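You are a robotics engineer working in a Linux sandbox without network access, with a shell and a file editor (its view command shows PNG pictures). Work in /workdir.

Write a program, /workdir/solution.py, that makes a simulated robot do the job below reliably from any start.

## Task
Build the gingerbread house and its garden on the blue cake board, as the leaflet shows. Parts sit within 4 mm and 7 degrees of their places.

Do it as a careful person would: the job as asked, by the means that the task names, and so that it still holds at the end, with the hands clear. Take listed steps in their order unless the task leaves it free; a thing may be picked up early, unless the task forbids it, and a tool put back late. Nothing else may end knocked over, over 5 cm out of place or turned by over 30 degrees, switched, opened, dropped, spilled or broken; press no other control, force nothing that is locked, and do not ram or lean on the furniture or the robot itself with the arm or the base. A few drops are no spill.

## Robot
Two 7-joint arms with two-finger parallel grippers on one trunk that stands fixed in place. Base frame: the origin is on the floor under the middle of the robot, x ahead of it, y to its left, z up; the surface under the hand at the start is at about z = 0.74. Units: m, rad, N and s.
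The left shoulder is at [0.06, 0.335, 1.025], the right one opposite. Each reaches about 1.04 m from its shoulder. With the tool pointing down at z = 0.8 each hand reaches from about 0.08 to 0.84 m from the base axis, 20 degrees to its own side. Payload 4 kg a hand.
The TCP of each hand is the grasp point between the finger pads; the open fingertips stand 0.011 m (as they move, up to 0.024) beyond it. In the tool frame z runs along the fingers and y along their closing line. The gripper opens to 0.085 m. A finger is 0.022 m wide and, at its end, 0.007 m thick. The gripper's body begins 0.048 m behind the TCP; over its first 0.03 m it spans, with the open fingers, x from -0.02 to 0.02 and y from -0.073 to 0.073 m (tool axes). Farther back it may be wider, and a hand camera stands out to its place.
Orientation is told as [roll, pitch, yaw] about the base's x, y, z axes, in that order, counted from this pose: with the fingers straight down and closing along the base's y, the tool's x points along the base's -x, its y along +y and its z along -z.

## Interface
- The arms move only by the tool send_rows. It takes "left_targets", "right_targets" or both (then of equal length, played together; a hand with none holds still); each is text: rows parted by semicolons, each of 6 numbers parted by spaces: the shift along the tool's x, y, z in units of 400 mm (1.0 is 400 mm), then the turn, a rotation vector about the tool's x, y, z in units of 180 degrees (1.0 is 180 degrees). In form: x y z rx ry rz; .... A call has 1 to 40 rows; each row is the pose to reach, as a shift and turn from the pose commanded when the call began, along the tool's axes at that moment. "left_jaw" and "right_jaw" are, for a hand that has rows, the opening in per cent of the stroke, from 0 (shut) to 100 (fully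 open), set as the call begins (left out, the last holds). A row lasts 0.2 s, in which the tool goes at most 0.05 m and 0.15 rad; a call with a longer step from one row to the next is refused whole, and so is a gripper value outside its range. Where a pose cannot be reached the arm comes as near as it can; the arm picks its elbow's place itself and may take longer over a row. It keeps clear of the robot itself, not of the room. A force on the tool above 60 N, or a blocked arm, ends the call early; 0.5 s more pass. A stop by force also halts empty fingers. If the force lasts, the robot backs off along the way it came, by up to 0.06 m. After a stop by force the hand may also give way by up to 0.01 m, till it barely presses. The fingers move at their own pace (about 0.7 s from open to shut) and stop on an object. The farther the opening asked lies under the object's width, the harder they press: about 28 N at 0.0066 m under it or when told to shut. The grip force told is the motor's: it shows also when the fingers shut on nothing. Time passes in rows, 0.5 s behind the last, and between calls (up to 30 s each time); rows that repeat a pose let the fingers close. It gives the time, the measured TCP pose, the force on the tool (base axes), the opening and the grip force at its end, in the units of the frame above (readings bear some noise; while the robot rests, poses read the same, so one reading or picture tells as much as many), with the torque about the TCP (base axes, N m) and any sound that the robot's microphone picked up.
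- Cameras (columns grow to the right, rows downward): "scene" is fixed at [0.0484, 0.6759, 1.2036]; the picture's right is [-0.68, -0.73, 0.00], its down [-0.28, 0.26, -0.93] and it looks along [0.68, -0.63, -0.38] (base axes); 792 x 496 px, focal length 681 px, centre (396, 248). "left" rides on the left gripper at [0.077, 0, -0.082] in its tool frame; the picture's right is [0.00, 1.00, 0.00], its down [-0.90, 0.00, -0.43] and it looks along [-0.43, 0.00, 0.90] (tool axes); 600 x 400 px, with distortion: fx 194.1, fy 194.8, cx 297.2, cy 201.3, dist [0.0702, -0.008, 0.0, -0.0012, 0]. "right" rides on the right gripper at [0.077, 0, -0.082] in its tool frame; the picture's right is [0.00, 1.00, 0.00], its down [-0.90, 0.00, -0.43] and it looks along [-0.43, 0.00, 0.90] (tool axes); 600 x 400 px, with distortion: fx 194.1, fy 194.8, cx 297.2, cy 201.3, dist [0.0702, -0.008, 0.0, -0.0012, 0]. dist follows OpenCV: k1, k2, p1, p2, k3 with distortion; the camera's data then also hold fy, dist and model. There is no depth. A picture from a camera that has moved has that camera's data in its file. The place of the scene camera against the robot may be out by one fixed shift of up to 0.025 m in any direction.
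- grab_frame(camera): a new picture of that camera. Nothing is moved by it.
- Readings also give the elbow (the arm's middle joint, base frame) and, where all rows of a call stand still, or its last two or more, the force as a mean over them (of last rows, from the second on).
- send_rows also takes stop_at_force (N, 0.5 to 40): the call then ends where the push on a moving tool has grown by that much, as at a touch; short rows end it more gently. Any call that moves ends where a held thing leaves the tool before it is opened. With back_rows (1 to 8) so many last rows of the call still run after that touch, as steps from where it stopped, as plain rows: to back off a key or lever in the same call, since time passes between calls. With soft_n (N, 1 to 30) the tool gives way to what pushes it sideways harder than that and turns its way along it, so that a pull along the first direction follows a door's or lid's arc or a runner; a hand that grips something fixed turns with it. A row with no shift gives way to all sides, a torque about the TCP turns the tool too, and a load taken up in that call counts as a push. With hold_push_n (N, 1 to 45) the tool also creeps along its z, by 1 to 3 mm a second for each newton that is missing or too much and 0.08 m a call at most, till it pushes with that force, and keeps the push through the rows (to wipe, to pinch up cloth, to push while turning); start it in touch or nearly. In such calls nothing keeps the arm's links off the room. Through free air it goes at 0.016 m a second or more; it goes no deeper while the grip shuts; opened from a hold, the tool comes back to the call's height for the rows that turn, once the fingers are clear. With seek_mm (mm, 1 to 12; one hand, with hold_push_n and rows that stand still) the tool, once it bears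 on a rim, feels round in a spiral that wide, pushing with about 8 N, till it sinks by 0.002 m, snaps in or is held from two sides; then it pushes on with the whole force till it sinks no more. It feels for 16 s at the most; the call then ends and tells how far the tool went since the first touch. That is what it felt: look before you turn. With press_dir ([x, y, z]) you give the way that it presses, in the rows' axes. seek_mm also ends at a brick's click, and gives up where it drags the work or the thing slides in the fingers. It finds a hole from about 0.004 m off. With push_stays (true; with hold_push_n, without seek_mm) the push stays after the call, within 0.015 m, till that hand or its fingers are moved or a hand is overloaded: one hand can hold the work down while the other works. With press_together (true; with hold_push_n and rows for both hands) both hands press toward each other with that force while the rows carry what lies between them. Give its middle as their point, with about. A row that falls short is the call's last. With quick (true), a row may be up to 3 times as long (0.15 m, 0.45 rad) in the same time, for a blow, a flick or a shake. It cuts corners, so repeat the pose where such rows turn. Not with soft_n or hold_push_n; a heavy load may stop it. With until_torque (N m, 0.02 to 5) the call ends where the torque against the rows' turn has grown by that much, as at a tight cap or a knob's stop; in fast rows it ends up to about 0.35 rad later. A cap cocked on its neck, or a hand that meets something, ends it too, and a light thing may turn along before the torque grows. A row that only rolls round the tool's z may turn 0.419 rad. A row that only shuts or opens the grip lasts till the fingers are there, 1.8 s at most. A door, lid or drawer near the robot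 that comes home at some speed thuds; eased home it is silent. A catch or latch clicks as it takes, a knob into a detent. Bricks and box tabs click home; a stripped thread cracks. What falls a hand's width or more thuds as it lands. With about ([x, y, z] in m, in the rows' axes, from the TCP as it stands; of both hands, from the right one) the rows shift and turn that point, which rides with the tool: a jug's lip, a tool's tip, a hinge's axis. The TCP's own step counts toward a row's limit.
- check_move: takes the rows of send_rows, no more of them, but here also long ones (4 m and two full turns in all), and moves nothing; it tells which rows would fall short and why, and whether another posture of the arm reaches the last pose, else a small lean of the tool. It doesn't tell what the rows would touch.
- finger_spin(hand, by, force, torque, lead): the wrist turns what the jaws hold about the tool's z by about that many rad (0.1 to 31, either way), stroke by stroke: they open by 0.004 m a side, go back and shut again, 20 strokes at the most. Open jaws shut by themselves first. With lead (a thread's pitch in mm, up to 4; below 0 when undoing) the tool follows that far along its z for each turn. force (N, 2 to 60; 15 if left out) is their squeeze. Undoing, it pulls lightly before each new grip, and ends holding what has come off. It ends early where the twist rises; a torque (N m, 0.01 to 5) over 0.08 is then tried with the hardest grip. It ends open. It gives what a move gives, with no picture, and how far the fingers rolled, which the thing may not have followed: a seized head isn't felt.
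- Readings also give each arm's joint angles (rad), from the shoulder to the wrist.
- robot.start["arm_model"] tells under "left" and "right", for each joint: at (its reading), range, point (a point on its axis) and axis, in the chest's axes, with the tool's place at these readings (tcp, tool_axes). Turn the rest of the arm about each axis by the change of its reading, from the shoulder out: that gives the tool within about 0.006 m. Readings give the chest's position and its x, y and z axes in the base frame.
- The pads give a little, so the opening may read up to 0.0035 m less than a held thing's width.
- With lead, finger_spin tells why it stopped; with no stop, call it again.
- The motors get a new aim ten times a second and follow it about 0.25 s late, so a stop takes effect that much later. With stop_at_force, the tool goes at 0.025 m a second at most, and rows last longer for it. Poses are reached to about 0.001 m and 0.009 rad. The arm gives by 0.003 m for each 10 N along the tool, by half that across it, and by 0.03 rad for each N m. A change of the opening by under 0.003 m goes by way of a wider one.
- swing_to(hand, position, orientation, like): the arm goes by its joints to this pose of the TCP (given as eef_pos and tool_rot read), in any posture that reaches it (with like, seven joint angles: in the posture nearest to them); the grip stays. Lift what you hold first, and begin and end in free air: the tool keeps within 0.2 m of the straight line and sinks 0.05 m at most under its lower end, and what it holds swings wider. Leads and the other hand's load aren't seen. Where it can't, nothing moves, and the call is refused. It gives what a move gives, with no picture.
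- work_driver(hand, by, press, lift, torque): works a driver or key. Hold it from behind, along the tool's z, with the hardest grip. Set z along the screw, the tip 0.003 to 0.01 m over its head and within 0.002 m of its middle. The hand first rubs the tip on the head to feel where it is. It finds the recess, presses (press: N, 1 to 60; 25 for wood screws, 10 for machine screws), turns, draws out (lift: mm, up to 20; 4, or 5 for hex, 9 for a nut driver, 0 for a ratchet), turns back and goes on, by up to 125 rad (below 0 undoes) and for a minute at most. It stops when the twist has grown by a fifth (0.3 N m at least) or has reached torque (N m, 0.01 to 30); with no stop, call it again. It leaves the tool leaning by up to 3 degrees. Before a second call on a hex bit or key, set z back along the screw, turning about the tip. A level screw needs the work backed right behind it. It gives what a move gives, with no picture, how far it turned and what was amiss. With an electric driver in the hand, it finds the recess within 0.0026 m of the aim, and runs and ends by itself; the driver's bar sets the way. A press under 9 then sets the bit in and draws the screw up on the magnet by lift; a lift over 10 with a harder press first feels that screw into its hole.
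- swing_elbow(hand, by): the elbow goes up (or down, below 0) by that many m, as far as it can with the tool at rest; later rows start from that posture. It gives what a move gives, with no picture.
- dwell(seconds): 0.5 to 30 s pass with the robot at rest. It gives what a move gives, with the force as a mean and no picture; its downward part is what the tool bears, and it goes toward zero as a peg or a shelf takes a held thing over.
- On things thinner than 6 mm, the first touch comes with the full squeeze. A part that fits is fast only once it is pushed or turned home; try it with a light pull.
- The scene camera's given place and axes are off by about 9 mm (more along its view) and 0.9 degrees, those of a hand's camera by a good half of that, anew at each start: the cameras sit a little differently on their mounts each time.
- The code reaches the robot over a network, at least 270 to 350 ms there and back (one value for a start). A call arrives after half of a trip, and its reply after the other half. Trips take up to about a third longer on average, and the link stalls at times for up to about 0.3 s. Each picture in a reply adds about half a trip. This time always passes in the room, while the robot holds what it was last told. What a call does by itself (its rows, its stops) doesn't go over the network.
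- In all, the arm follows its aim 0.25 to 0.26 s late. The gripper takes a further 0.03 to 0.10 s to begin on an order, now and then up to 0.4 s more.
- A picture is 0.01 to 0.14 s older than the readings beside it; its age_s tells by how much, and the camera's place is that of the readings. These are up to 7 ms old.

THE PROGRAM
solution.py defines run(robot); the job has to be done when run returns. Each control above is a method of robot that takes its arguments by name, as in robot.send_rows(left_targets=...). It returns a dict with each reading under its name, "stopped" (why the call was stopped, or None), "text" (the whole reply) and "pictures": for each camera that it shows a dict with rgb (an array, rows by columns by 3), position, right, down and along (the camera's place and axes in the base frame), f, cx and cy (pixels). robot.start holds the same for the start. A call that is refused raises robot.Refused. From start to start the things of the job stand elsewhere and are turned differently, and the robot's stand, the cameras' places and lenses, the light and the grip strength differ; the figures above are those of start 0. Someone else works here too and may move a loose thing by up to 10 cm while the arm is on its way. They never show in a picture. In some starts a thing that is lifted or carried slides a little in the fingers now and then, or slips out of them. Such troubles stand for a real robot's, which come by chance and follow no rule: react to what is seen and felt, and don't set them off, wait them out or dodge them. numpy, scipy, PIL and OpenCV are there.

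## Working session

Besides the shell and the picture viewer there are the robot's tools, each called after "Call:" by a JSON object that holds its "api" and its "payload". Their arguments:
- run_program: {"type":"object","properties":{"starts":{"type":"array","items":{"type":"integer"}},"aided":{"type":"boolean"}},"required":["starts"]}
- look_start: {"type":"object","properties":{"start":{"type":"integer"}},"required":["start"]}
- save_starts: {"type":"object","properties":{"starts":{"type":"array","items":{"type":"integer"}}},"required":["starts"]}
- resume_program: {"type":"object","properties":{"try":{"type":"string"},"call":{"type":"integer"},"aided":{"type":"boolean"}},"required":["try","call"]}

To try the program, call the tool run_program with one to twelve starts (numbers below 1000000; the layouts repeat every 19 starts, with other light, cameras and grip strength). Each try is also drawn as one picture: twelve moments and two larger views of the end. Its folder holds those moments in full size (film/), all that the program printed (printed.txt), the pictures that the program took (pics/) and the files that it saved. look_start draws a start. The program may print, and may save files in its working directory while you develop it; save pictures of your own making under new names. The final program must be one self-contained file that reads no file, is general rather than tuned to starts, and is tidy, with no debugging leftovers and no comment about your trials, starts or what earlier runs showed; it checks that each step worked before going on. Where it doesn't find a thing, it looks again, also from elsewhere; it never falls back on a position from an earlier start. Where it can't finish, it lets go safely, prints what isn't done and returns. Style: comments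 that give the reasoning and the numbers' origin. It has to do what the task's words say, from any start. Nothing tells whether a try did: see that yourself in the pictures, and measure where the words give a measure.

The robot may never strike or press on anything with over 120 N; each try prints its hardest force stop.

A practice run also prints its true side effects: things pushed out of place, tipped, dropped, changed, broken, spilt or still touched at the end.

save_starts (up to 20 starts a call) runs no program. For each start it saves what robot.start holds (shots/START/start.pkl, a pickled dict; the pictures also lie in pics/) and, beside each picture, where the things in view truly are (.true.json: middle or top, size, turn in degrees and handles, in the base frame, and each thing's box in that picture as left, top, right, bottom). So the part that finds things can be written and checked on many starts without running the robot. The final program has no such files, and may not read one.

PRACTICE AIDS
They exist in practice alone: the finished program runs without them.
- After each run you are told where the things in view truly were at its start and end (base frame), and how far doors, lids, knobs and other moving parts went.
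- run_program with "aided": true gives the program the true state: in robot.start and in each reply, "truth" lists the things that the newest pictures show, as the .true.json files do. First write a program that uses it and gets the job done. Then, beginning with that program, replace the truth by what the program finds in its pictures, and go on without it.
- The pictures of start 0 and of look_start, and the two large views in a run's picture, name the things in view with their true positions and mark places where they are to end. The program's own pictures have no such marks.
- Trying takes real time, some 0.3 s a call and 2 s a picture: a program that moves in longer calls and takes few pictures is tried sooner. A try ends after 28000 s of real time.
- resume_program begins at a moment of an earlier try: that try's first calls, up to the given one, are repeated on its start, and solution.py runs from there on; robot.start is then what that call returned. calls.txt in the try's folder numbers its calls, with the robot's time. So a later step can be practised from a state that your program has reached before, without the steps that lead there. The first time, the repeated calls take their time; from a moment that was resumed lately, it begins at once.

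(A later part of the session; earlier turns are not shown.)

```bash
cd /workdir && cat src/60_grasps.py src/70_scene.py
```

```text
# -------------------------------------------------------------------------------------- grasps

BACK = 45       # a hand comes to a grasp, and leaves it, from this far behind


def backed(tool, shares=1):
    return tool @ shift(-BACK * np.multiply.outer(shares, Z))


def opening(width):
    """How far the fingers open to take or leave a thing: 4.5 mm or more on each side, where they can."""
    return min(4 * np.ceil((width + 9) / 4), 85)


def pinch(shape, tips):
    """What shutting does with the fingertips' middle at these poses: the tool's poses, the widths and the costs."""
    patches = shape.patches(2.5, icing=False)
    corners = shape.solids[0].corners(np.inf) if shape in (FORKED, POINTED) else np.zeros((0, 3))
    normals = np.vstack([patches['normal'], 0 * corners])
    x, y, z = np.moveaxis(carried(inv(tips).astype(np.float32), np.vstack([patches['at'], corners]).astype(np.float32)), -1, 0)
    under = (abs(x) < 9.5) & (z > -36) & (z < -.5)      # the pads, 22 by 37.5 mm, less a margin
    around = (abs(x) < 12.5) & (z < 1.2)
    ends, wider, middles, radii, square = [], [], [], [], []
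    for side in (1, -1):
        end = np.where(under, side * y, -99).max(1)
        touch = under & (side * y > end[:, None] - .6)
        on_corner = touch[:, len(patches['at']):].sum(1) > 1        # the tip of a tree's tier lies flat on a pad
        touch = touch / np.maximum(touch.sum(1, keepdims=True), 1)
        middle = np.c_[dot(touch, x), dot(touch, z)]
        ends.append(end)
        wider.append(np.where(around, side * y, -99).max(1) - end)
        middles.append(middle)
        radii.append(np.sqrt(np.maximum(dot(touch, x * x + z * z) - dot(middle, middle), 0)))
        square.append(np.maximum(side * dot(unit(touch @ normals), tips[:, :3, 1]), .96 * on_corner))
    width, middle = np.sum(ends, 0), np.mean(middles, 0)
    radius, square, wider = np.min(radii, 0), np.min(square, 0), np.sum(wider, 0)
    centre = carried(inv(tips), np.average(patches['at'], 0, patches['area'])[None])[:, 0, ::2]
    # The two contacts must face each other, within 26 degrees of square, and nothing may reach the links or the body.
    holds = ((width > 5) & (width < 80.5) & (square > .9) & (wider < 3)
             & (norm(middles[0] - middles[1], axis=1) < np.sum(radii, 0) + 1.5)
             & ~((abs(x) < 24) & (z < -35) | (z < -70)).any(1))
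    cost = (5 / (radius + 2) + 20 * (1 - square) + wider / 2 + norm(middle - centre, axis=1) / 40 + width / 70
            + abs(middle[:, 0]) / 6 + 1.5 * ramp(middle[:, 1], -7, -2) + ramp(middle[:, 1], -16, -30))
    width = np.clip(width, 0, 85)
    tools = tips @ shift(np.c_[0 * width, (ends[0] - ends[1]) / 2, -fingertip(width)])
    return tools[holds], width[holds], cost[holds]


@lru_cache(None)
def grasps(shape):
    """All grasps of a shape: the tool's poses in its frame, the widths, and costs that are 0 for the surest.

    Each bit of the surface is tried under a pad, from all round and at several depths.
    """
    patches = shape.patches(6.5, icing=False)
    at, normal = patches['at'], patches['normal']
    faces, others = normal[:, 1] > .999, abs(normal[:, 1]) < .999
    lines = [(at[faces], normal[faces], [12 * Z]), (at[others], normal[others], [2.7 * Z, 7 * Z, 13 * Z])]
    if shape in (DOOR, WINDOW):     # a gable that lies flat has no parallel edges near enough; foot and slope serve
        foot = others & (at[:, 2] < 1)
        lines += [(at[foot], carried(spin(angle, Y), normal[foot]), [2.7 * Z]) for angle in (-22.5, 22.5)]
    if shape in (FORKED, POINTED):
        lines.append((np.outer((25, 46, 67), Z), X[None], [2.7 * Z, 7 * Z, 13 * Z]))
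    if shape is ROOF:               # the knob is short, so a leaning hand takes it with a corner of its pads
        lines.append((shape.solids[1].b, spin(np.arange(0, 180, 15), Y)[:, :3, 0],
                      [(x, 0, z) for x in (-5, 0, 5) for z in (3, 4.5, 6)]))
    tips = []
    for places, normals, offsets in lines:
        # The tool's y lies along the normal; its turns about that begin square to a plate.
        closing = frame(normals, np.where(abs(normals[:, 1:2]) > .99, Z, Y), places) @ spin(90, X)
        tips += [(closing[:, None] @ spin(np.arange(0, 360, 15), Y) @ shift(offset)).reshape(-1, 4, 4) for offset in offsets]
    tips = np.concatenate(tips)
    tools, widths, costs = map(np.concatenate, zip(*[pinch(shape, part) for part in np.array_split(tips, len(tips) // 200)]))
    # The two sides of a grasp find it twice.
    closing = tools[:, :3, 1] * np.sign(tools[:, :3, 1] @ (1, .7, .3))[:, None]
    kept = np.unique(np.c_[tools[:, :3, 3], 20 * tools[:, :3, 2], 20 * closing].round(), axis=0, return_index=True)[1]
    return (np.concatenate([tools[kept], tools[kept] @ spin(180)]), np.tile(widths[kept], 2),
            np.tile(costs[kept] - costs.min(), 2))


def headroom(shape, at, things, table, margin):
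    """How far the shape must rise from this pose to be so far from everything."""
    lifts = np.arange(2, 120, 2.)
    return lifts[np.argmax(np.r_[gap(shape, shift(np.outer(lifts, Z)) @ at, things, table)[:-1] >= margin, True])]


def tightness(least):
    """The cost of passing things at this distance."""
    return 4 * ramp(least, 5, 0) + ramp(least, 12, 4) if least > .1 else np.inf


class Site:
    """Where a part lies or is to go, and what each grasp of it costs an arm there.

    The poses are those that the part may have in the hand there. Each may ask for a wider opening.
    """

    def __init__(self, arm, shape, poses, things, table, holds, wider=0):
        self.poses, self.things, self.table, self.widths = poses, things, table, holds[1]
        self.wider = np.broadcast_to(wider, len(poses))
        self.lift = headroom(shape, poses[0], things, table, 12) + 15
        self.tools = poses[:, None] @ holds[0]
        self.strain = self.wider[:, None] / 10 + np.max(
            [arm.strain(at) for at in (self.tools, backed(self.tools), shift(self.lift * Z) @ self.tools)], 0)
        self.least, self.best = self.strain.min(0), {}

    def cost(self, k):
        """The cost of grasp k, in the best of the poses; best[k] then tells which that is."""
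        if k not in self.best:
            best = np.inf, 0
            for twin in np.argsort(self.strain[:, k])[:10]:
                if self.strain[twin, k] < best[0]:
                    best = min(best, (self.strain[twin, k] + tightness(self.room(twin, k)), twin))
            self.best[k] = best
        return self.best[k][0]

    def room(self, twin, k):
        tool, wide = self.tools[twin, k], gripper(opening(self.widths[k] + self.wider[twin]))
        shares = np.array([0, .3, .6, 1])
        least = np.inf
        for hand, tools, every in ((wide, tool[None], 5), (wide, backed(tool, shares), 1),
                                   (gripper(self.widths[k]), shift(np.outer(shares, self.lift * Z)) @ tool, 1)):
            if least > 0:
                least = min(least, gap(hand, tools, self.things, self.table, every).min())
        return least


class Meeting:
    """What each grasp of a part costs while the other hand has it by a given grasp."""

    def __init__(self, shape, grip, width):
        self.grip, self.width = grip, width
        self.grips, self.widths, _ = grasps(shape)
        # Below 55 degrees the wrists meet; beyond 140 the hands would have to lie level.
        angle = np.degrees(np.arccos(np.clip(self.grips[:, :3, 2] @ grip[:3, 2], -1, 1)))
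        apart = norm(self.grips[:, :3, 3] + 10 * self.grips[:, :3, 2] - grip[:3, 3] - 10 * grip[:3, 2], axis=1)
        self.least = np.where((angle > 55) & (angle < 145), 2 * ramp(angle, 90, 145) + ramp(apart, 50, 10), np.inf)

    def cost(self, k):
        return self.least[k] + tightness(self.room(self.grips[k], self.widths[k]) - 2)

    def room(self, grip, width):
        """The least distance between the hands, as the second comes and as the first leaves."""
        hands = (self.grip, self.width), (grip, width)
        least = np.inf
        for every, shares in ((5, [0]), (1, [0, .3, .6, 1])):
            for (moving, wide), (still, held) in (hands, hands[::-1]):
                if least > 2:
                    least = min(least, gap(gripper(opening(wide)), backed(moving, shares), [(gripper(held), still)], every=every).min())
        return least


def cheapest(own, sites, patience=700):
    """The cost and number of the grasp that costs least at all the sites together; the cost is infinite if none serves."""
    bounds = own + sum(site.least for site in sites)
    order = np.argsort(bounds)[:np.isfinite(bounds).sum()]
    best = np.inf, 0
    # After the most promising ones a thinned choice will do, since neighbours are much alike.
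    for k in np.r_[order[:300], order[300::len(order) // patience + 1]]:
        total, rest = own[k], bounds[k] - own[k]
        for site in sites:
            if total + rest < best[0]:
                total, rest = total + site.cost(k), rest - site.least[k]
            else:
                total = np.inf
        best = min(best, (total, k))
    return best

# --------------------------------------------------------------------------------------- scene

# Each hand's first look round, as the left one makes it: the TCP, the camera's bearing from it and the
# tool's lean away from the robot. All are above the leaflet's top and, together, show each spot twice.
SURVEY = [((450, 170, 1010), 270, 0), ((620, 330, 1020), 270, 0), ((470, 450, 1010), 280, 0), ((640, 420, 1020), 20, 0),
          ((490, 380, 1010), 90, 0), ((620, 170, 1030), 90, 25), ((500, -20, 1020), 90, 10)]
TABLE_ZONE = (280, -750), (1020, 750)
KIT = [WALL, DOOR, WINDOW, ROOF, FORKED, POINTED, FENCE, GATE, LOLLIPOP, WALL, ROOF, FORKED, POINTED, FENCE, LOLLIPOP, CHIMNEY]


class Scene:
    """What stands on the table, and the ways to find it out."""

    def __init__(self, robot):
        self.arms = left, right = Arm(robot, 'left'), Arm(robot, 'right')
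        left.other, right.other = right, left
        self.table, self.bodies, self.board, self.known = 740, [], None, False

    def things(self, *but):
        return [(body.shape, body.pose) for body in self.bodies if body.arm is None and body not in but]

    def parts(self):
        """The parts that no hand holds."""
        return [body for body in self.bodies if body.shape in PARTS and body.arm is None]

    def missing(self):
        shapes = [body.shape for body in self.bodies]
        return [shape for k, shape in enumerate(KIT) if KIT[:k].count(shape) >= shapes.count(shape)]

    def nearer_arm(self, point):
        """The arm that is to look at a point: one with a free hand, and of two the nearer."""
        return min(self.arms, key=lambda arm: (arm.held is not None, norm(arm.shoulder - point)))

    def go(self, arm, goal):
        """Takes the tool to a pose by a free way; the other arm makes room if it must and holds nothing."""
        legs = arm.route(goal, self.things(), self.table)
        if legs is None and not arm.other.held and self.park(arm.other):
            legs = arm.route(goal, self.things(), self.table)
        if legs is None:
            raise Trouble(f'the {arm.name} arm has no free way')
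        arm.travel(legs)

    def home(self, arm):
        """A place on the arm's own side, high above everything."""
        return frame(-Z, X, (450, 480 * arm.side, 980))

    def park(self, arm):
        """Takes an empty hand home; returns whether it moved."""
        home = self.home(arm)
        legs = not arm.held and norm((arm.tool - home)[:3, 3]) > 20 and arm.route(home, self.things(), self.table)
        if legs:
            arm.travel(legs)
        return bool(legs)

    def unwind(self):
        """Gets both arms back into the posture that all plans are made for."""
        for arm in self.arms:
            if arm.wound():
                with suppress(Trouble):
                    self.park(arm.other)
                    self.park(arm)
                arm.swing(self.home(arm))

    def survey(self):
        views = []
        for arm in self.arms:
            if not arm.held:
                self.park(arm.other)
                for place, bearing, lean in SURVEY:
                    tool = shift(np.multiply(place, (1, arm.side, 1))) @ spin(-lean, Y) @ spin(bearing * arm.side) @ frame(-Z, X)
                    legs = arm.route(tool, self.things(), self.table)
                    if legs:
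                        arm.travel(legs)
                        arm.jaws(85)
                        views.append(arm.picture())
        return views

    def viewpoints(self, arm, target, near, far, floor, busy=None):
        """Tool poses that are free and have the target in the part of the picture that the fingers leave open.

        They keep clear of the other arm at the busy poses, if given. Those that are easy to get to come first.
        """
        count = 3000
        turns = frame(RANDOM.normal(0, .55, (count, 3)) * (1, 1, 0) - Z, RANDOM.normal(size=(count, 3)))
        rays = unit(RANDOM.uniform((-.8, -.55, 1), (.8, 0, 1), (count, 3))) * RANDOM.uniform(near, far, (count, 1))
        tools = shift(target - carried(turns @ arm.mount.pose, rays[:, None])[:, 0]) @ turns
        _, _, bend, roll = arm.posture(tools)
        effort = arm.strain(tools) / 2 + abs(roll - arm.joints[6]) / 3 + ramp(bend, .8, .5) + RANDOM.uniform(0, 2, count)
        effort[(tools[:, 2, 3] < floor + 25) | (bend < .45)] = np.inf
        return self.clear(arm, tools[np.argsort(effort)[:min(300, np.isfinite(effort).sum())]], floor, busy)

    def clear(self, arm, tools, floor, busy=None):
        """Those of the tool poses that have more than the margins."""
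        for every in (11, 2):
            tools = tools[np.all(arm.room(tools, self.things(), floor, every, busy) > MARGINS + (2, 4, 15), axis=1)]
        return tools

    def visit(self, arm, tools):
        """Takes a picture from the first of these poses that the arm gets to."""
        for tool in tools[:8]:
            if np.array_equal(tool, arm.tool):
                return arm.picture()
            legs = arm.route(tool, self.things(), self.table)
            if legs:
                arm.travel(legs)
                return arm.picture()
        raise Trouble(f'the {arm.name} hand finds no place to look from')

    def look_round(self, arm, target, near, views):
        """Looks at a point from as different a side and with as different a turn of the hand as can be.

        The hand stays higher than a gable, since it is not known where things are.
        """
        self.park(arm.other)
        tools = self.viewpoints(arm, target, near, 1.45 * near, self.table + 110)
        if len(tools) < 5:
            tools = np.concatenate([tools, self.viewpoints(arm, target, 1.4 * near, 2.5 * near, self.table + 110)])
        new = [np.min([norm(eye[:3, 3] - view.camera[:3, 3]) / near + norm(eye[:3, :3] - view.camera[:3, :3]) / 2
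                       for view in views if view.arm is arm] or [0]) for eye in tools @ arm.mount.pose]
        return self.visit(arm, tools[np.argsort(np.negative(new), kind='stable')])

    def look_at(self, arm, body, busy=None, stay=False):
        """Looks at a body from where a picture adds most to what is known of it; that may be where the hand is."""
        near = 90 + .6 * body.shape.radius
        tools = self.viewpoints(arm, body.middle(), near, near + 90, self.table + 20, busy)[:25]
        if len(tools) < 10:
            tools = np.concatenate([tools, self.viewpoints(arm, body.middle(), near + 60, near + 250, self.table + 20, busy)[:15]])
        if stay:
            tools = np.concatenate([self.clear(arm, arm.tool[None], self.table, busy), tools])
        blurs = [foreseen(arm.view(tool), body, self.bodies) for tool in tools]
        return self.visit(arm, tools[np.argsort(blurs * np.linspace(1, 1.3, len(tools)))])

    def inspect(self, arm, body, sharp, views=(), busy=None):
        """Looks at a part till its pose is known to so many mm, three times at most; returns the views."""
        views, known = list(views), (body.pose, body.doubt)
        for count in range(3):
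            views.append(self.look_at(arm, body, busy, stay=not any(view.arm is arm for view in views)))
            hint, (body.pose, body.doubt) = body.pose if count else None, known
            seen = measure(body, views, self.bodies, hint)
            if seen and blur_of(body.shape, body.doubt) < sharp * (1 + .4 * count):
                break
            if not seen:
                self.audit(views[-1:])
        if not seen:
            raise Trouble(f'the {body.shape.name} is not seen where it should be', body.middle())
        return views

    def audit(self, views):
        """Makes sure that no part has left its place; 150 square pixels are about a tenth of a fence seen from near."""
        for body in self.parts():
            colours, area = credit(body, views, self.bodies)
            if colours < -.55 and area > 150:
                raise Trouble(f'the {body.shape.name} is no longer where it was', body.middle())

    def over(self, base, at, point, rim=0):
        """Whether a point is over the board or a rack at this pose."""
        return np.all(abs(carried(inv(at), point[None])[0] - base.shape.middle)[:2] < np.ptp(base.shape.box, axis=0)[:2] / 2 + rim)

    def carry(self, base, before):
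        """Takes along what stood on the board or a rack when that has moved."""
        for body in self.parts():
            if self.over(base, before, body.middle()):
                body.pose = base.pose @ inv(before) @ body.pose

    def follow(self, base, views):
        """Fits the board or a rack anew, since a touch may shift it; returns False if it is not there."""
        before = base.pose
        base.loosen((3, 3, .4), (.001, .001, .02))
        shown, share = fit(views, [base], self.bodies)[0]
        if share < .45 or shown < 30:
            base.pose = before
        self.carry(base, before)
        return share >= .45 or shown < 30

    def calibrate(self, views):
        """Fits the board and both cameras' mounts together; the board may lie either way round."""
        mounts = [arm.mount for arm in self.arms]
        results = []
        for at in self.board.pose @ spin([0, 180]):
            for shape, reaches in ((BARE_BOARD, (24, 16, 12, 8, 5, 3)), (BOARD, (4, 3, 2, 2))):
                board = Body(shape, at, spreads((20, 20, 3), (.003, .003, .1)))
                for mount in mounts:
                    mount.pose, mount.doubt = MOUNT if shape is BARE_BOARD else mount.pose, spreads((6, 6, 9), .012)
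                _, share = fit(views, [board], [], reaches, mounts)[0]
                at = board.pose
            results.append((share, at, [mount.pose for mount in mounts]))
        share, self.board.pose, poses = max(results, key=lambda result: result[0])
        for mount, at in zip(mounts, poses):
            mount.pose = at
        for view in views:
            view.wobble.pose = np.eye(4)
        return share > .65

    def explore(self):
        """Finds the board, the cameras' true places, the leaflet, the racks and all parts."""
        self.bodies = []
        views = self.survey()
        self.board = search_base(BARE_BOARD, views, [], self.table)
        if not self.board:
            raise Trouble('the cake board is not to be seen')
        self.board.shape, centre = BOARD, self.board.pose[:3, 3]
        # Till it is found, the leaflet is taken to stand right behind the board.
        self.bodies = [leaflet(shift((carried(self.board.pose, BOARD.keys)[:, 0].max(), centre[1], self.table)), 400)]
        close = []
        for arm in self.arms[::-1]:
            for _ in range(4):
                close.append(self.look_round(arm, centre, 190, close))
        if not self.calibrate(close + nearest_views(views, centre, 4)):
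            raise Trouble('the cake board does not look as it should')
        self.table = self.board.pose[2, 3] - 12.5
        views += close
        card = find_leaflet(nearest_views(views, centre + (220, 0, 100), 12), self.table)
        for arm in self.arms * 3:
            if not card:
                views.append(self.look_round(arm, centre + (220, 0, 100), 300, views))
                card = find_leaflet(nearest_views(views, centre + (220, 0, 100), 20), self.table)
        self.bodies = [self.board, card or self.bodies[0]]
        for rack, packed in PACKED.items():
            found = search_base(rack, views, self.bodies, self.table)
            if found:
                self.bodies += [found] + [Body(shape, found.pose @ at) for shape, at in packed]
        self.update(views)
        self.known = True

    def recount(self, point):
        """Brings all poses up to date and finds what is missing, looking ever farther from the point."""
        spots = [point] + [body.middle() for body in self.bodies if body.shape in BASES]
        views = []
        for spot in [point, None, *spots]:
            if spot is None:
                views += self.survey()
            else:
                arm = self.nearer_arm(spot + RANDOM.normal(0, 100, 3) * bool(views))
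                for _ in range(3):
                    views.append(self.look_round(arm, spot * (1, 1, 0) + (self.table + 20) * Z, 210, views))
            views = views[-24:]
            self.update(views, point if spot is None else spot)
            if not self.missing():
                return
        raise Trouble(f'the {self.missing()[0].name} is not to be seen', point)

    def update(self, views, point=None):
        """Fits all that the pictures show, and searches them for the parts that they do not bear out."""
        for base in [body for body in self.bodies if body.shape in BASES]:
            near = nearest_views(views, base.middle(), 5)
            if len(near) > 1 and not self.follow(base, near):
                before, found = base.pose, search_base(base.shape, views, [], self.table)
                if found and norm((found.pose - before)[:3, 3]) < 150:
                    base.pose = found.pose
                    self.carry(base, before)
        unsure = []
        for body in self.parts():
            near = nearest_views(views, body.middle(), 4)
            if credit(body, near, self.bodies)[1] > 150:
                body.loosen(2, .03)
                if not measure(body, near, self.bodies):
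                    unsure += [body] if credit(body, near, self.bodies)[0] > 0 else []
                    self.bodies.remove(body)
        # Near the point a part may lie on top of others; elsewhere it lies on the table or a rack.
        for low, high, height in ([] if point is None else [(point[:2] - 200, point[:2] + 200, 110)]) + [(*TABLE_ZONE, 50)]:
            for shape in self.missing():
                body = search(shape, views, self.bodies, (*low, self.table + 4), (*high, self.table + height), self.table)
                self.bodies += [body] if body else []
        for body in unsure:     # too unclear to fit, but its colours are there, and it is nowhere else
            self.bodies += [body] if body.shape in self.missing() else []
```

```bash
cd /workdir && cat src/80_job.py; cat exp/hooks.py
```

```text
# ----------------------------------------------------------------------------------------- job

# The leaflet's steps, with each part's place on the board; within a step the order is free. The places
# follow from the beads and the parts' sizes: a roof panel lies on the gables' slopes, against their hooks.
STEPS = [[(WALL, shift((36 * side, 25, 0)) @ spin(90)) for side in (-1, 1)],
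         [(DOOR, shift((0, -17, 0))), (WINDOW, shift((0, 67, 0)))],
         [(ROOF, shift((30.3 * side, 25, 72.7)) @ spin(45 * side, Y) @ spin(90, X)) for side in (-1, 1)],
         [(CHIMNEY, shift((0, 25, 92.9)))],
         [(FORKED, shift((108 * side, 30, 0))) for side in (-1, 1)],
         [(POINTED, shift((108 * side, 30, 0)) @ spin(90)) for side in (-1, 1)],
         [(LOLLIPOP, shift((80 * side, -35, 0))) for side in (-1, 1)],
         [(GATE, shift((0, -80, 0)))] + [(FENCE, shift((90 * side, -80, 0))) for side in (-1, 1)]]
HANDOVER = 3    # the cost of a handover, in the units of the grasps' costs


class Job(Scene):
    """Takes the parts to their places."""

    def __init__(self, robot):
        super().__init__(robot)
        self.fewest, self.failures = np.inf, 0      # the fewest open places so far, and the troubles since

    def misfit(self, body, place):
        """How far a part is from a place on the board; 1 is the task's limit of 4 mm or 7 degrees."""
        errors = inv(self.board.pose @ place @ body.shape.alike) @ body.place()
        points = np.array([NONE, body.shape.middle])
        angles = np.degrees(norm(twist(errors)[:, 3:] * (1, 1, body.shape is not LOLLIPOP), axis=1))
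        return np.maximum(norm(carried(errors, points) - points, axis=-1).max(1) / 4, angles / 7).min()

    def open_places(self):
        """For each step its places that have no part yet, the farthest first. A part once accepted has all the limit."""
        for body in self.parts():
            body.seat = next((place for step in STEPS for shape, place in step if shape is body.shape
                              and self.misfit(body, place) < (1.1 if body.seat is place else .9)), None)
        return [sorted([(shape, place) for shape, place in step if not any(body.seat is place for body in self.parts())],
                       key=lambda pair: -(self.board.pose @ pair[1])[0, 3]) for step in STEPS]

    def holder(self):
        return next((arm for arm in self.arms if arm.held), None)

    # Planning.

    def sites(self, shape, poses, but, wider=0):
        return {arm: Site(arm, shape, poses, self.things(but), self.table, grasps(shape)[:2], wider) for arm in self.arms}

    def sources(self, body):
        """Where each arm can take a part. A standing plate may be leaned a little by the fingers, for more reach."""
        standing = body.shape not in (ROOF, CHIMNEY, LOLLIPOP) and body.pose[2, 2] > .99 and body.seat is None
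        leans = np.array([0, -3, 3, -6, 6] if standing else [0])
        return self.sites(body.shape, body.pose @ spin(leans, X), body, 2 * body.shape.box[1, 2] * np.radians(abs(leans)))

    def choose(self, shape, sources, targets):
        """The cost, number and arm of the best grasp: one that serves at the place too, else one that allows a handover."""
        grips, widths, own = grasps(shape)

        def varied(size):
            return own + size * (1 + unit(grips[:, :3, 2] + grips[:, :3, 3] / 60) @ unit(RANDOM.normal(size=3)))

        costs = varied(min(self.failures, 3) / 2)       # what has failed is tried otherwise
        plans = [(*cheapest(costs, [source, targets[arm]]), arm) for arm, source in sources.items()]
        for size, (arm, source) in itertools.product((0, 1.5, 3, 3, 5), sources.items()):
            if min(plan[0] for plan in plans) > HANDOVER + 2 + size and np.isfinite(source.least).any():
                cost, last = cheapest(varied(size), [targets[arm.other]])
                if cost < np.inf:
                    cost, first = cheapest(costs, [source, Meeting(shape, grips[last], widths[last])], 400)
                    plans.append((cost + HANDOVER + own[last] + targets[arm.other].cost(last), first, arm))
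        if min(plan[0] for plan in plans) == np.inf:
            plans = [(*cheapest(costs + 30, [source]), arm) for arm, source in sources.items()]
        return min(plans, key=lambda plan: plan[0])

    def landing(self, arm, goals):
        """What it costs to put the held part at one of the poses as it now lies in the hand, which is best, and its lift."""
        site = Site(arm, arm.held.shape, goals, self.things(), self.table, (inv(arm.held.pose)[None], [arm.width]))
        return site.cost(0), site.best[0][1], site.lift

    def spots(self, count):
        """Random points on the table; it surely lies between the corners of the board and the racks."""
        corners = np.vstack([carried(body.pose, body.shape.keys) for body in self.bodies if body.shape in BASES])
        a, b = RANDOM.choice(corners, (2, count))
        return (a + (b - a) * RANDOM.uniform(.1, .9, (count, 1))) * (1, 1, 0) + self.table * Z

    def stations(self, giver, grip, width):
        """Yields poses of the giver's tool at which the other hand can take over: low, and not above the board."""
        count, body, taker = 20000, giver.held, giver.other
        second = body.pose @ grip
        places = self.spots(count) + np.outer(RANDOM.uniform(70, 260, count), Z)
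        turns = frame(RANDOM.normal(0, .35, (count, 3)) - Z, RANDOM.normal(size=(count, 3)), places)
        tools = turns @ inv(frame(Z + second[:3, 2], second[:3, 2], carried(body.pose, body.shape.middle[None])[0]))
        cost = sum(np.maximum(arm.strain(at), arm.strain(backed(at, 1.5))) for arm, at in ((giver, tools), (taker, tools @ second)))
        cost += (places[:, 2] - self.table) / 150 + ramp(norm((places - self.board.pose[:3, 3])[:, :2], axis=1), 200, 100)
        for tool in tools[np.argsort(cost)[:min(600, np.isfinite(cost).sum())]]:
            seconds = backed(tool @ second, [0, 1])
            rooms = giver.room(backed(tool, [0, 1]), self.things(), self.table, 2, seconds).min(0)
            if min(rooms[0], gap(gripper(opening(width)), seconds, self.things(), self.table, 2).min()) > 14 and rooms[2] > 40:
                yield tool

    # Handling.

    def expect_slide(self, arm):
        """The pads keep a part from moving across them, but it may have slid or turned between them."""
        pads = inv(arm.held.pose) @ shift((0, 0, fingertip(arm.width) - 8))
        arm.held.doubt = seen_from(pads, spreads((4, 1, 4), (.06, .12, .06)))

    def take(self, arm, body, grip, width, wider=0, lean=np.eye(4)):
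        """Shuts the hand on a part, looking on the way whether it is still there."""
        before, views = body.place(), []
        arm.jaws(opening(width + wider))
        for share in (2.5, 1):
            tool = arm.within(backed(before @ lean @ grip, share))
            if share == 1 or arm.strain(tool) < np.inf and arm.room(tool[None], self.things(), self.table)[0, 0] > 12:
                self.go(arm, tool)
                views = [arm.picture()]
                self.audit(views)
        body.doubt = body.doubt + seen_from(shift(body.shape.middle), spreads(1, .01))
        seen = measure(body, views, self.bodies) or credit(body, views, self.bodies)[0] > .2
        if not seen or body.shape.apart(body.place(), before) > 4:
            raise Trouble(f'the {body.shape.name} is not where the hand was to take it', body.middle())
        tool = body.place() @ lean @ grip
        arm.settle(backed(tool))
        try:
            if not arm.line(tool, 5, stop_at_force=7):
                arm.settle(tool)
            elif norm((arm.tool - tool)[:3, 3]) < 2.5:      # a fingertip is on the table
                arm.line(shift(1.5 * Z) @ arm.tool)
            else:
                raise Trouble(f'the hand met something on its way to the {body.shape.name}', body.middle())
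            arm.jaws(0)
            if not -4 < arm.width - width < 2.5:
                raise Trouble(f'the fingers shut to {arm.width:.1f} mm on the {body.shape.name}, not {width:.1f}', body.middle())
        except Trouble:
            arm.jaws(opening(width + wider))
            arm.line(backed(tool), 8)
            raise
        off = (inv(arm.tool) @ tool)[:3, 3] * (1, 0, 1)     # the fingers centre the part between them
        arm.held, body.arm, body.pose, body.seat = body, arm, shift(off) @ inv(grip), None
        self.expect_slide(arm)

    def let_go(self, arm):
        body, arm.held = arm.held, None
        if body.arm is arm:
            body.arm, body.pose = None, body.place()
        arm.jaws(opening(arm.width + 1))
        if arm.line(backed(arm.tool), 6):
            raise Trouble(f'the {arm.name} hand met something as it left the {body.shape.name}', body.middle())

    def pick(self, bodies, goals):
        """Takes up the one of these like parts that is easiest to bring to one of the goals."""
        shape, plans = bodies[0].shape, []
        grips, widths, _ = grasps(shape)
        for body in bodies:
            if blur_of(shape, body.doubt) > 1.2:
                body.loosen(3, .06)
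                self.inspect(self.nearer_arm(body.middle()), body, .8)
            sources = self.sources(body)
            cost, k, arm = self.choose(shape, sources, self.sites(shape, goals, body))
            plans.append((cost, k, arm, body, sources[arm]))
            if cost < 2:
                break
        cost, k, arm, body, site = min(plans, key=lambda plan: plan[0])
        if cost == np.inf:
            raise Trouble(f'no hand can take the {shape.name} where it lies', body.middle())
        twin = site.best[k][1]
        self.take(arm, body, grips[k], widths[k], site.wider[twin], inv(body.pose) @ site.poses[twin])
        if arm.line(shift(site.lift * Z) @ arm.tool, 6):
            raise Trouble(f'the {shape.name} does not come free')

    def hand_over(self, giver, grip, width):
        body, taker = giver.held, giver.other
        self.park(taker)
        for tool in itertools.islice(self.stations(giver, grip, width), 5):
            legs = giver.route(tool, self.things(), self.table)
            if legs:
                break
        else:
            raise Trouble(f'there is no room to hand the {body.shape.name} over')
        giver.travel(legs)
        self.expect_slide(giver)
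        self.inspect(taker, body, .7, [giver.picture()])
        tool = body.place() @ grip
        if Meeting(body.shape, inv(body.pose), giver.width).room(grip, width) > 1 and taker.strain(backed(tool, [0, 1])).max() < np.inf:
            self.take(taker, body, grip, width)
            self.let_go(giver)

    def put(self, arm, place, exact):
        """Holds the part over its place, measures it against the board, lowers it by touch and lets go if it sits."""
        body, eye = arm.held, arm.other

        def stops():
            cost, twin, lift = self.landing(arm, self.board.pose @ place @ body.shape.alike)
            if cost == np.inf:
                raise Trouble(f'the {body.shape.name} cannot be set down as it lies in the hand')
            tool = self.board.pose @ place @ body.shape.alike[twin] @ inv(body.pose)
            return np.array([shift(lift * Z) @ tool, tool, backed(tool)])

        busy = stops()
        if not len(self.clear(eye, eye.tool[None], self.table, busy)):
            self.park(eye)
        self.go(arm, busy[0])
        self.expect_slide(arm)
        if exact or self.failures < 4:
            views = self.inspect(eye, body, .65, [arm.picture()], busy)
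            self.audit(views)
            if not self.follow(self.board, views):
                raise Trouble('the cake board is not where it was', self.board.middle())
            # Fitted together, part and board share what is left of the cameras' errors.
            self.expect_slide(arm)
            self.board.loosen((3, 3, .4), (.001, .001, .02))
            fit(views, [self.board, body], self.bodies, (2, 2, 2))
        busy = above, tool, _ = stops()
        if norm(twist(inv(arm.tool) @ above)[3:]) > .3 or np.any(eye.room(eye.tool[None], [], self.table, 1, busy) < MARGINS / 2):
            return      # it has turned so far in the fingers that the hands must come anew
        arm.settle(above)
        self.lower(arm, tool, 1.5 if exact else 40)
        try:
            if exact:
                self.confirm(arm, place, busy)
        except Trouble:
            arm.line(above, 4)
            raise
        self.let_go(arm)
        body.loosen(1.2, .03)
        views = [eye.picture(), arm.picture()]
        self.follow(self.board, views)
        self.audit(views)
        if not measure(body, views, self.bodies) or blur_of(body.shape, body.doubt) > 1.5 or exact and self.misfit(body, place) > .6:
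            self.park(eye)
            body.loosen(1.5, .04)
            self.inspect(arm, body, .7, views)
        if exact and self.misfit(body, place) > .9:
            raise Trouble(f'the {body.shape.name} does not sit', body.middle())

    def confirm(self, arm, place, busy):
        """Makes sure that the part in the hand has gone home, and has not just turned in the fingers."""
        body, eye = arm.held, arm.other
        self.expect_slide(arm)
        known, views = (body.pose, body.doubt), [eye.picture(), arm.picture()]
        self.follow(self.board, views)
        if not measure(body, views, self.bodies) or blur_of(body.shape, body.doubt) > 2:
            body.pose, body.doubt = known
            self.inspect(eye, body, 1.4, views, busy)
        if self.misfit(body, place) > .75 or blur_of(body.shape, body.doubt) > 2.5 + self.failures:
            raise Trouble(f'the {body.shape.name} did not go home')

    def lower(self, arm, tool, beyond):
        """Lowers the held part to where the tool is at this pose, or so many mm beyond, till it touches.

        The last 3 mm go so slowly that the arm's lag adds only 4 N.
        """
        entry = headroom(arm.held.shape, tool @ arm.held.pose, self.things(), self.table, 2.5)
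        for height, step, force in ((entry, 4, 7), (3, 2.5, 7), (-beyond, 1, 4)):
            if height <= entry and arm.line(shift(height * Z) @ tool, step, stop_at_force=force):
                return

    def bring(self, bodies, place, exact=True):
        """The next move in bringing one of these like parts to a place: picking up, handing over or putting down."""
        shape, arm = bodies[0].shape, self.holder()
        goals = self.board.pose @ place @ shape.alike
        if not arm:
            return self.pick(bodies, goals)
        direct = self.landing(arm, goals)[0]
        if direct > 2 * HANDOVER + 1:
            meeting = Meeting(shape, inv(arm.held.pose), arm.width)
            cost, k, _ = self.choose(shape, {arm.other: meeting}, self.sites(shape, goals, arm.held))
            if cost + HANDOVER < direct:
                return self.hand_over(arm, meeting.grips[k], meeting.widths[k])
        self.put(arm, place, exact)

    def aside(self, body):
        """A free place beside the board where a part can rest, if it is held then as it lies in the hand."""
        shape, count = body.shape, 400
        tilts = {ROOF: [90], LOLLIPOP: [79]}.get(shape, [0, 0, 90])
        poses = spin(RANDOM.uniform(0, 360, count)) @ spin(RANDOM.choice(tilts, count), X)
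        poses = shift(self.spots(count) - np.outer(carried(poses, shape.skin)[..., 2].min(1), Z)) @ poses
        poses = poses[gap(shape, poses, self.things(body), every=3) >= 15]
        poses = poses[np.argsort([gap(gripper(40), frame(-Z, X, at[:3, 3] + 30 * Z)[None], self.things(body), every=9)[0] < 15
                                  for at in poses], kind='stable')][:25]
        if not len(poses):
            raise Trouble(f'there is no room to put the {shape.name} aside')
        costs = [self.landing(body.arm, at @ shape.alike)[0] if body.arm else 0 for at in poses] - 2 * poses[:, 2, 2]
        return inv(self.board.pose) @ poses[np.argmin(costs)]

    def blocker(self, shape, at, but):
        """The part that must go first so that a shape can sink to this pose or rise from it; None if there is none."""
        column = shift(np.outer(np.arange(2, 100, 4), Z)) @ at
        for body in sorted(self.parts(), key=lambda body: -body.middle()[2]):
            loose = body.seat is None
            there = body.pose if loose else self.board.pose @ body.seat
            if body not in but and gap(shape, column, [(body.shape, there)]).min() < (0 if loose else -2.5):
                return self.blocker(body.shape, there, [*but, body]) or body
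        return None

    def advance(self):
        """Makes the next move; returns False when all parts sit."""
        places = sum(self.open_places(), [])
        if len(places) < self.fewest:
            self.fewest, self.failures = len(places), 0
        if not places:
            return False
        self.unwind()
        (shape, place), arm = places[0], self.holder()
        strays = [body for body in self.parts() if body.seat is None and self.over(self.board, self.board.pose, body.middle(), 10)]
        likes = [arm.held] if arm else [body for body in strays if body.shape is shape][:1]
        likes = likes or [body for body in self.parts() if body.shape is shape and body.seat is None]
        if not likes:
            raise Trouble(f'no {shape.name} is in sight', self.board.middle())
        obstacle = self.blocker(shape, self.board.pose @ place, likes)
        if not arm:
            obstacle = (self.blocker(shape, likes[0].pose, likes[:1]) or obstacle
                        or next((body for body in strays if body.shape is not shape), None))
        if arm and (obstacle or arm.held.shape is not shape):
            self.bring(likes, self.aside(arm.held), exact=False)
        elif obstacle:
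            self.bring([obstacle], self.aside(obstacle), exact=False)
        else:
            self.bring(likes, place)
        return True

    def recover(self, trouble):
        """Finds out how things stand after a trouble."""
        for arm in self.arms:
            if arm.held:
                body, arm.held = arm.held, None
                arm.jaws(0)     # so that the fingers have had time to shut, if they are empty
                if arm.width > 3:
                    arm.held = body
                else:
                    self.bodies.remove(body)
        self.unwind()
        if trouble.point is not None or self.missing():
            self.recount(self.board.middle() if trouble.point is None else trouble.point)

    def build(self):
        """Goes on till a last look shows all parts seated, or till too much has failed in a row."""
        trouble, checked = None, False
        for _ in range(200):
            try:
                if not self.known:
                    self.explore()
                elif trouble:
                    self.recover(trouble)
                trouble = None
                if self.advance():
                    checked = False
                elif checked:
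                    return
                else:
                    self.recount(self.board.middle())
                    checked = True
            except Trouble as error:
                print(f'Trouble: {error}.')
                trouble, self.failures = error, self.failures + 1
                if self.failures > 10:
                    return

    def finish(self):
        for arm in self.arms:
            self.park(arm)


def run(robot):
    job = Job(robot)
    job.build()
    job.finish()
# ---- practice hooks
import time, pickle, os, traceback, resource, functools
np.set_printoptions(suppress=True,linewidth=220,precision=2)
_F=None; _T0=time.time(); _N=[0,0,0.]; _STORE={}
def log(*a):
    global _F
    _F=_F or open('log.txt','w')
    _F.write('[%d r%.0f c%.0f s%.0f] '%(_N[0],time.time()-_T0,time.process_time(),_N[2])+' '.join(map(str,a))+'\n'); _F.flush()
class Enough(Exception): pass
def print(*a):
    log('PRINT',*a); _STORE['tr']=_STORE.get('tr',0)+1
    if _STORE['tr']>TROUBLES: raise Enough()
TROUBLES,MINUTES=10,62
def ps(m): return '%s z%s x%s'%(m[:3,3].round(1),m[:3,2],m[:3,0])
def tw(m): return (twist(m)*np.repeat((1,57.3),3)).round(1)
def _chk(h,k):
    j=_STORE['job']; a=j.arms[h=='right']; P=a.aim@untwist(np.array([x.split() for x in k[h+'_targets'].split(';')],float)*np.repeat((400,np.pi),3))
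    log('ROOM',a.room(P,j.things(),j.table).round().T.tolist(),'elbow off',[norm(x.elbow-x.bones(x.tool)[0]).round() for x in j.arms],a.joints)
    pickle.dump((h,P,[(x.tool,x.joints,x.elbow) for x in j.arms]),open('chk%d.pkl'%_N[0],'wb'))
class Spy:
    def __init__(s,r): s.r=r; s.start=r.start; s.Refused=r.Refused
    def __getattr__(s,n):
        def f(**k):
            if time.time()-_T0>60*MINUTES: raise Enough()
            r=getattr(s.r,n)(**k); _N[0]+=1; _N[2]=r.get('time',_N[2])
            h=k.get('hand') or k.get('camera') or ('left' if 'left_targets' in k else 'right')
            if n=='grab_frame': _STORE['truth']=r.get('truth')
            elif n=='check_move':
                if str(r.get(h+' hand would fall short')).startswith('row'): log('CHECK',r['text']); _chk(h,k)
            else:
                snd=[l for l in r['text'].split('\n') if 'sound' in l.lower() or 'thud' in l]
                log('   .',n,h,str(k.get(h+'_targets','')).count(';')+1,{a:np.round(b,2).tolist() for a,b in k.items() if 'targets' not in a and a!='hand'} or '',np.array(r[h+'_eef_pos'])*1000,'q',np.array(r[h+'_joint angles']),'F',r[h+'_ft_force'],'w',r[h+'_width'],(r['stopped'] or '')[-150:],snd or '')
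            return r
        return f
_pic=Arm.picture
def _picture(s):
    v=_pic(s); v.n=_N[1]; _N[1]+=1
    pickle.dump(dict(arm=s.name,tools={a.name:t for a,t in v.tools.items()},widths={a.name:a.width for a in v.tools},rgb=v.rgb,mounts={a.name:a.mount.pose for a in v.tools},white=np.nanmedian(s.whites,axis=0),truth=_STORE.get('truth'),
        bodies=snap()),open('v%03d.pkl'%v.n,'wb'))
    log('  pic',v.n,s.name); return v
Arm.picture=_picture
def snap():
    j=_STORE['job']; return [(b.shape.name,b.pose,b.arm and b.arm.name,b.shape.box) for b in j.bodies]
def save_state():
    j=_STORE['job']
    pickle.dump(dict(bodies=snap(),doubts=[b.doubt for b in j.bodies],table=j.table,mounts={a.name:a.mount.pose for a in j.arms},whites={a.name:a.whites for a in j.arms},bias={a.name:a.bias for a in j.arms},n=list(_N),lens=_STORE['lens']),open('state%04d.pkl'%_N[0],'wb'))
def begin(robot,cls,state=None):
    r=Spy(robot)
    if state:
        p=pickle.load(open(state,'rb')); r.start=dict(r.start); r.start['pictures']=p['lens']; r.start.setdefault('chest position',[0,0,1.025]); _N[:]=p['n']
    j=_STORE['job']=cls(r); _STORE['lens']={h:{k:(v if k!='rgb' else np.zeros((400,600,0))) for k,v in r.start['pictures'][h].items()} for h in('left','right')}
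    pickle.dump(_STORE['lens'],open('lens.pkl','wb'))
    if state:
        A={a.name:a for a in j.arms}; named={s.name:s for s in PARTS+[BOARD,RACK,TRAY]}
        for h,a in A.items(): a.mount.pose=p['mounts'][h]; a.whites=p['whites'][h]; a.bias=p['bias'][h]; a.read(r.start)
        for (name,at,arm,box),d in zip(p['bodies'],p['doubts']):
            b=leaflet(at,box[1,1]) if name=='leaflet' else Body(named[name],at,d)
            if arm: b.arm=A[arm]; A[arm].held=b
            j.bodies.append(b)
        j.board=j.bodies[0]; j.table=p['table']; j.known=True
    return j
def finish():
    j=_STORE['job']
    log('SEATS',[(b.shape.name[:6],round(float(j.misfit(b,b.seat)),2)) for b in j.parts() if b.seat is not None])
    log('END; open',[s.name for s,_ in sum(j.open_places(),[])],'memory MB',resource.getrusage(0).ru_maxrss//1024); pickle.dump(dict(bodies=snap(),table=j.table,mounts={a.name:a.mount.pose for a in j.arms}),open('end.pkl','wb'))
def wrap(cls,name,show=lambda a,r:'',before=None):
    f=getattr(cls,name) if cls else globals()[name]
    def g(*a,**k):
        t=time.process_time()
        if before: before(a)
        r=f(*a,**k)
        m=show(a,r)
        if m is not None: log(name,*(m if isinstance(m,tuple) else (m,)),'(%.1fs)'%(time.process_time()-t))
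        return r
    setattr(cls,name,g) if cls else globals().__setitem__(name,g)
wrap(None,'search',lambda a,r:(a[0].name,r and ps(r.pose)))
wrap(None,'search_base',lambda a,r:(a[0].name,r and ps(r.pose)))
wrap(None,'find_leaflet',lambda a,r:(len(a[0]),r and (ps(r.pose),r.shape.box[1,1])))
wrap(Scene,'calibrate',lambda a,r:(r,ps(a[0].board.pose),[twist(inv(MOUNT)@x.mount.pose)*np.repeat((1,1000),3) for x in a[0].arms]))
wrap(Arm,'route',lambda a,r:None if r else (a[0].name,'NONE',ps(a[1])))
wrap(None,'fit',lambda a,r:_STORE.__setitem__('fit',r))
wrap(None,'measure',lambda a,r:(a[0].shape.name,r,[v.n for v in a[1]],'moved',tw(inv(_STORE['was'])@a[0].pose),'blur %.2f'%blur_of(a[0].shape,a[0].doubt),'fit %d %.2f'%_STORE['fit'][0],'credit %.2f %d'%credit(a[0],a[1],a[2])),lambda a:_STORE.__setitem__('was',a[0].pose))
wrap(Scene,'follow',lambda a,r:(a[1].shape.name,r,[v.n for v in a[2]],'moved',tw(inv(_STORE['was'])@a[1].pose),np.array(_STORE['fit']).ravel()),lambda a:_STORE.__setitem__('was',a[1].pose))
def _aud(a):
    c=[(credit(b,a[1],a[0].bodies),b.shape.name) for b in a[0].parts()]; c=[(n,round(float(x),2),int(y)) for (x,y),n in c if x<.15 and y>100]
    if c: log('audit',[v.n for v in a[1]],c)
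wrap(Scene,'audit',lambda a,r:None,_aud)
wrap(Job,'choose',lambda a,r:(a[1].name,'%.1f'%r[0],r[2].name))
wrap(Job,'take',lambda a,r:('got %.1f'%a[1].width),lambda a:log('TAKE',a[1].name,a[2].shape.name,'w%.1f'%a[4],'at',a[3][:3,3].round(),'z',a[3][:3,2],'y',a[3][:3,1].round(1),'lean %.0f'%np.degrees(np.arccos(-(a[2].place()@a[3])[2,2])),'wider',a[5:6],'HANDOVER' if a[2].arm else '',a[2].middle().round()))
def _mis(a):
    j=a[0]; b=a[1].held
    if b.arm is a[1]:
        pl=min((p for st in STEPS for s,p in st if s is b.shape),key=lambda p:j.misfit(b,p)); _STORE['put']=b,pl; log('RELEASE',b.shape.name,_err(j,b,pl))
def _err(j,b,pl):
    e=inv(j.board.pose@pl@b.shape.alike)@b.place(); e=e[np.argmin(norm(twist(e)[:,3:],axis=1))]; return '%.2f %s'%(j.misfit(b,pl),tw(e))
wrap(Job,'let_go',lambda a,r:None,_mis)
wrap(Job,'put',lambda a,r:None if a[1].held or not a[3] else ('SITS',_STORE['put'][0].shape.name,_err(a[0],*_STORE['put'])),lambda a:log('PUT',a[1].name,a[1].held.shape.name,a[2][:3,3]))
wrap(Job,'advance',lambda a,r:None,lambda a:(a[0].arms[0].call('dwell',seconds=.5) if os.environ.get('X') else None,save_state()))
wrap(Scene,'recount',lambda a,r:'done',lambda a:log('RECOUNT',a[1].round()))
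def run(robot,state=None):
    j=begin(robot,Job,state)
    try:
        j.build(); j.finish()
    except Exception: log(traceback.format_exc())
    finish()
```

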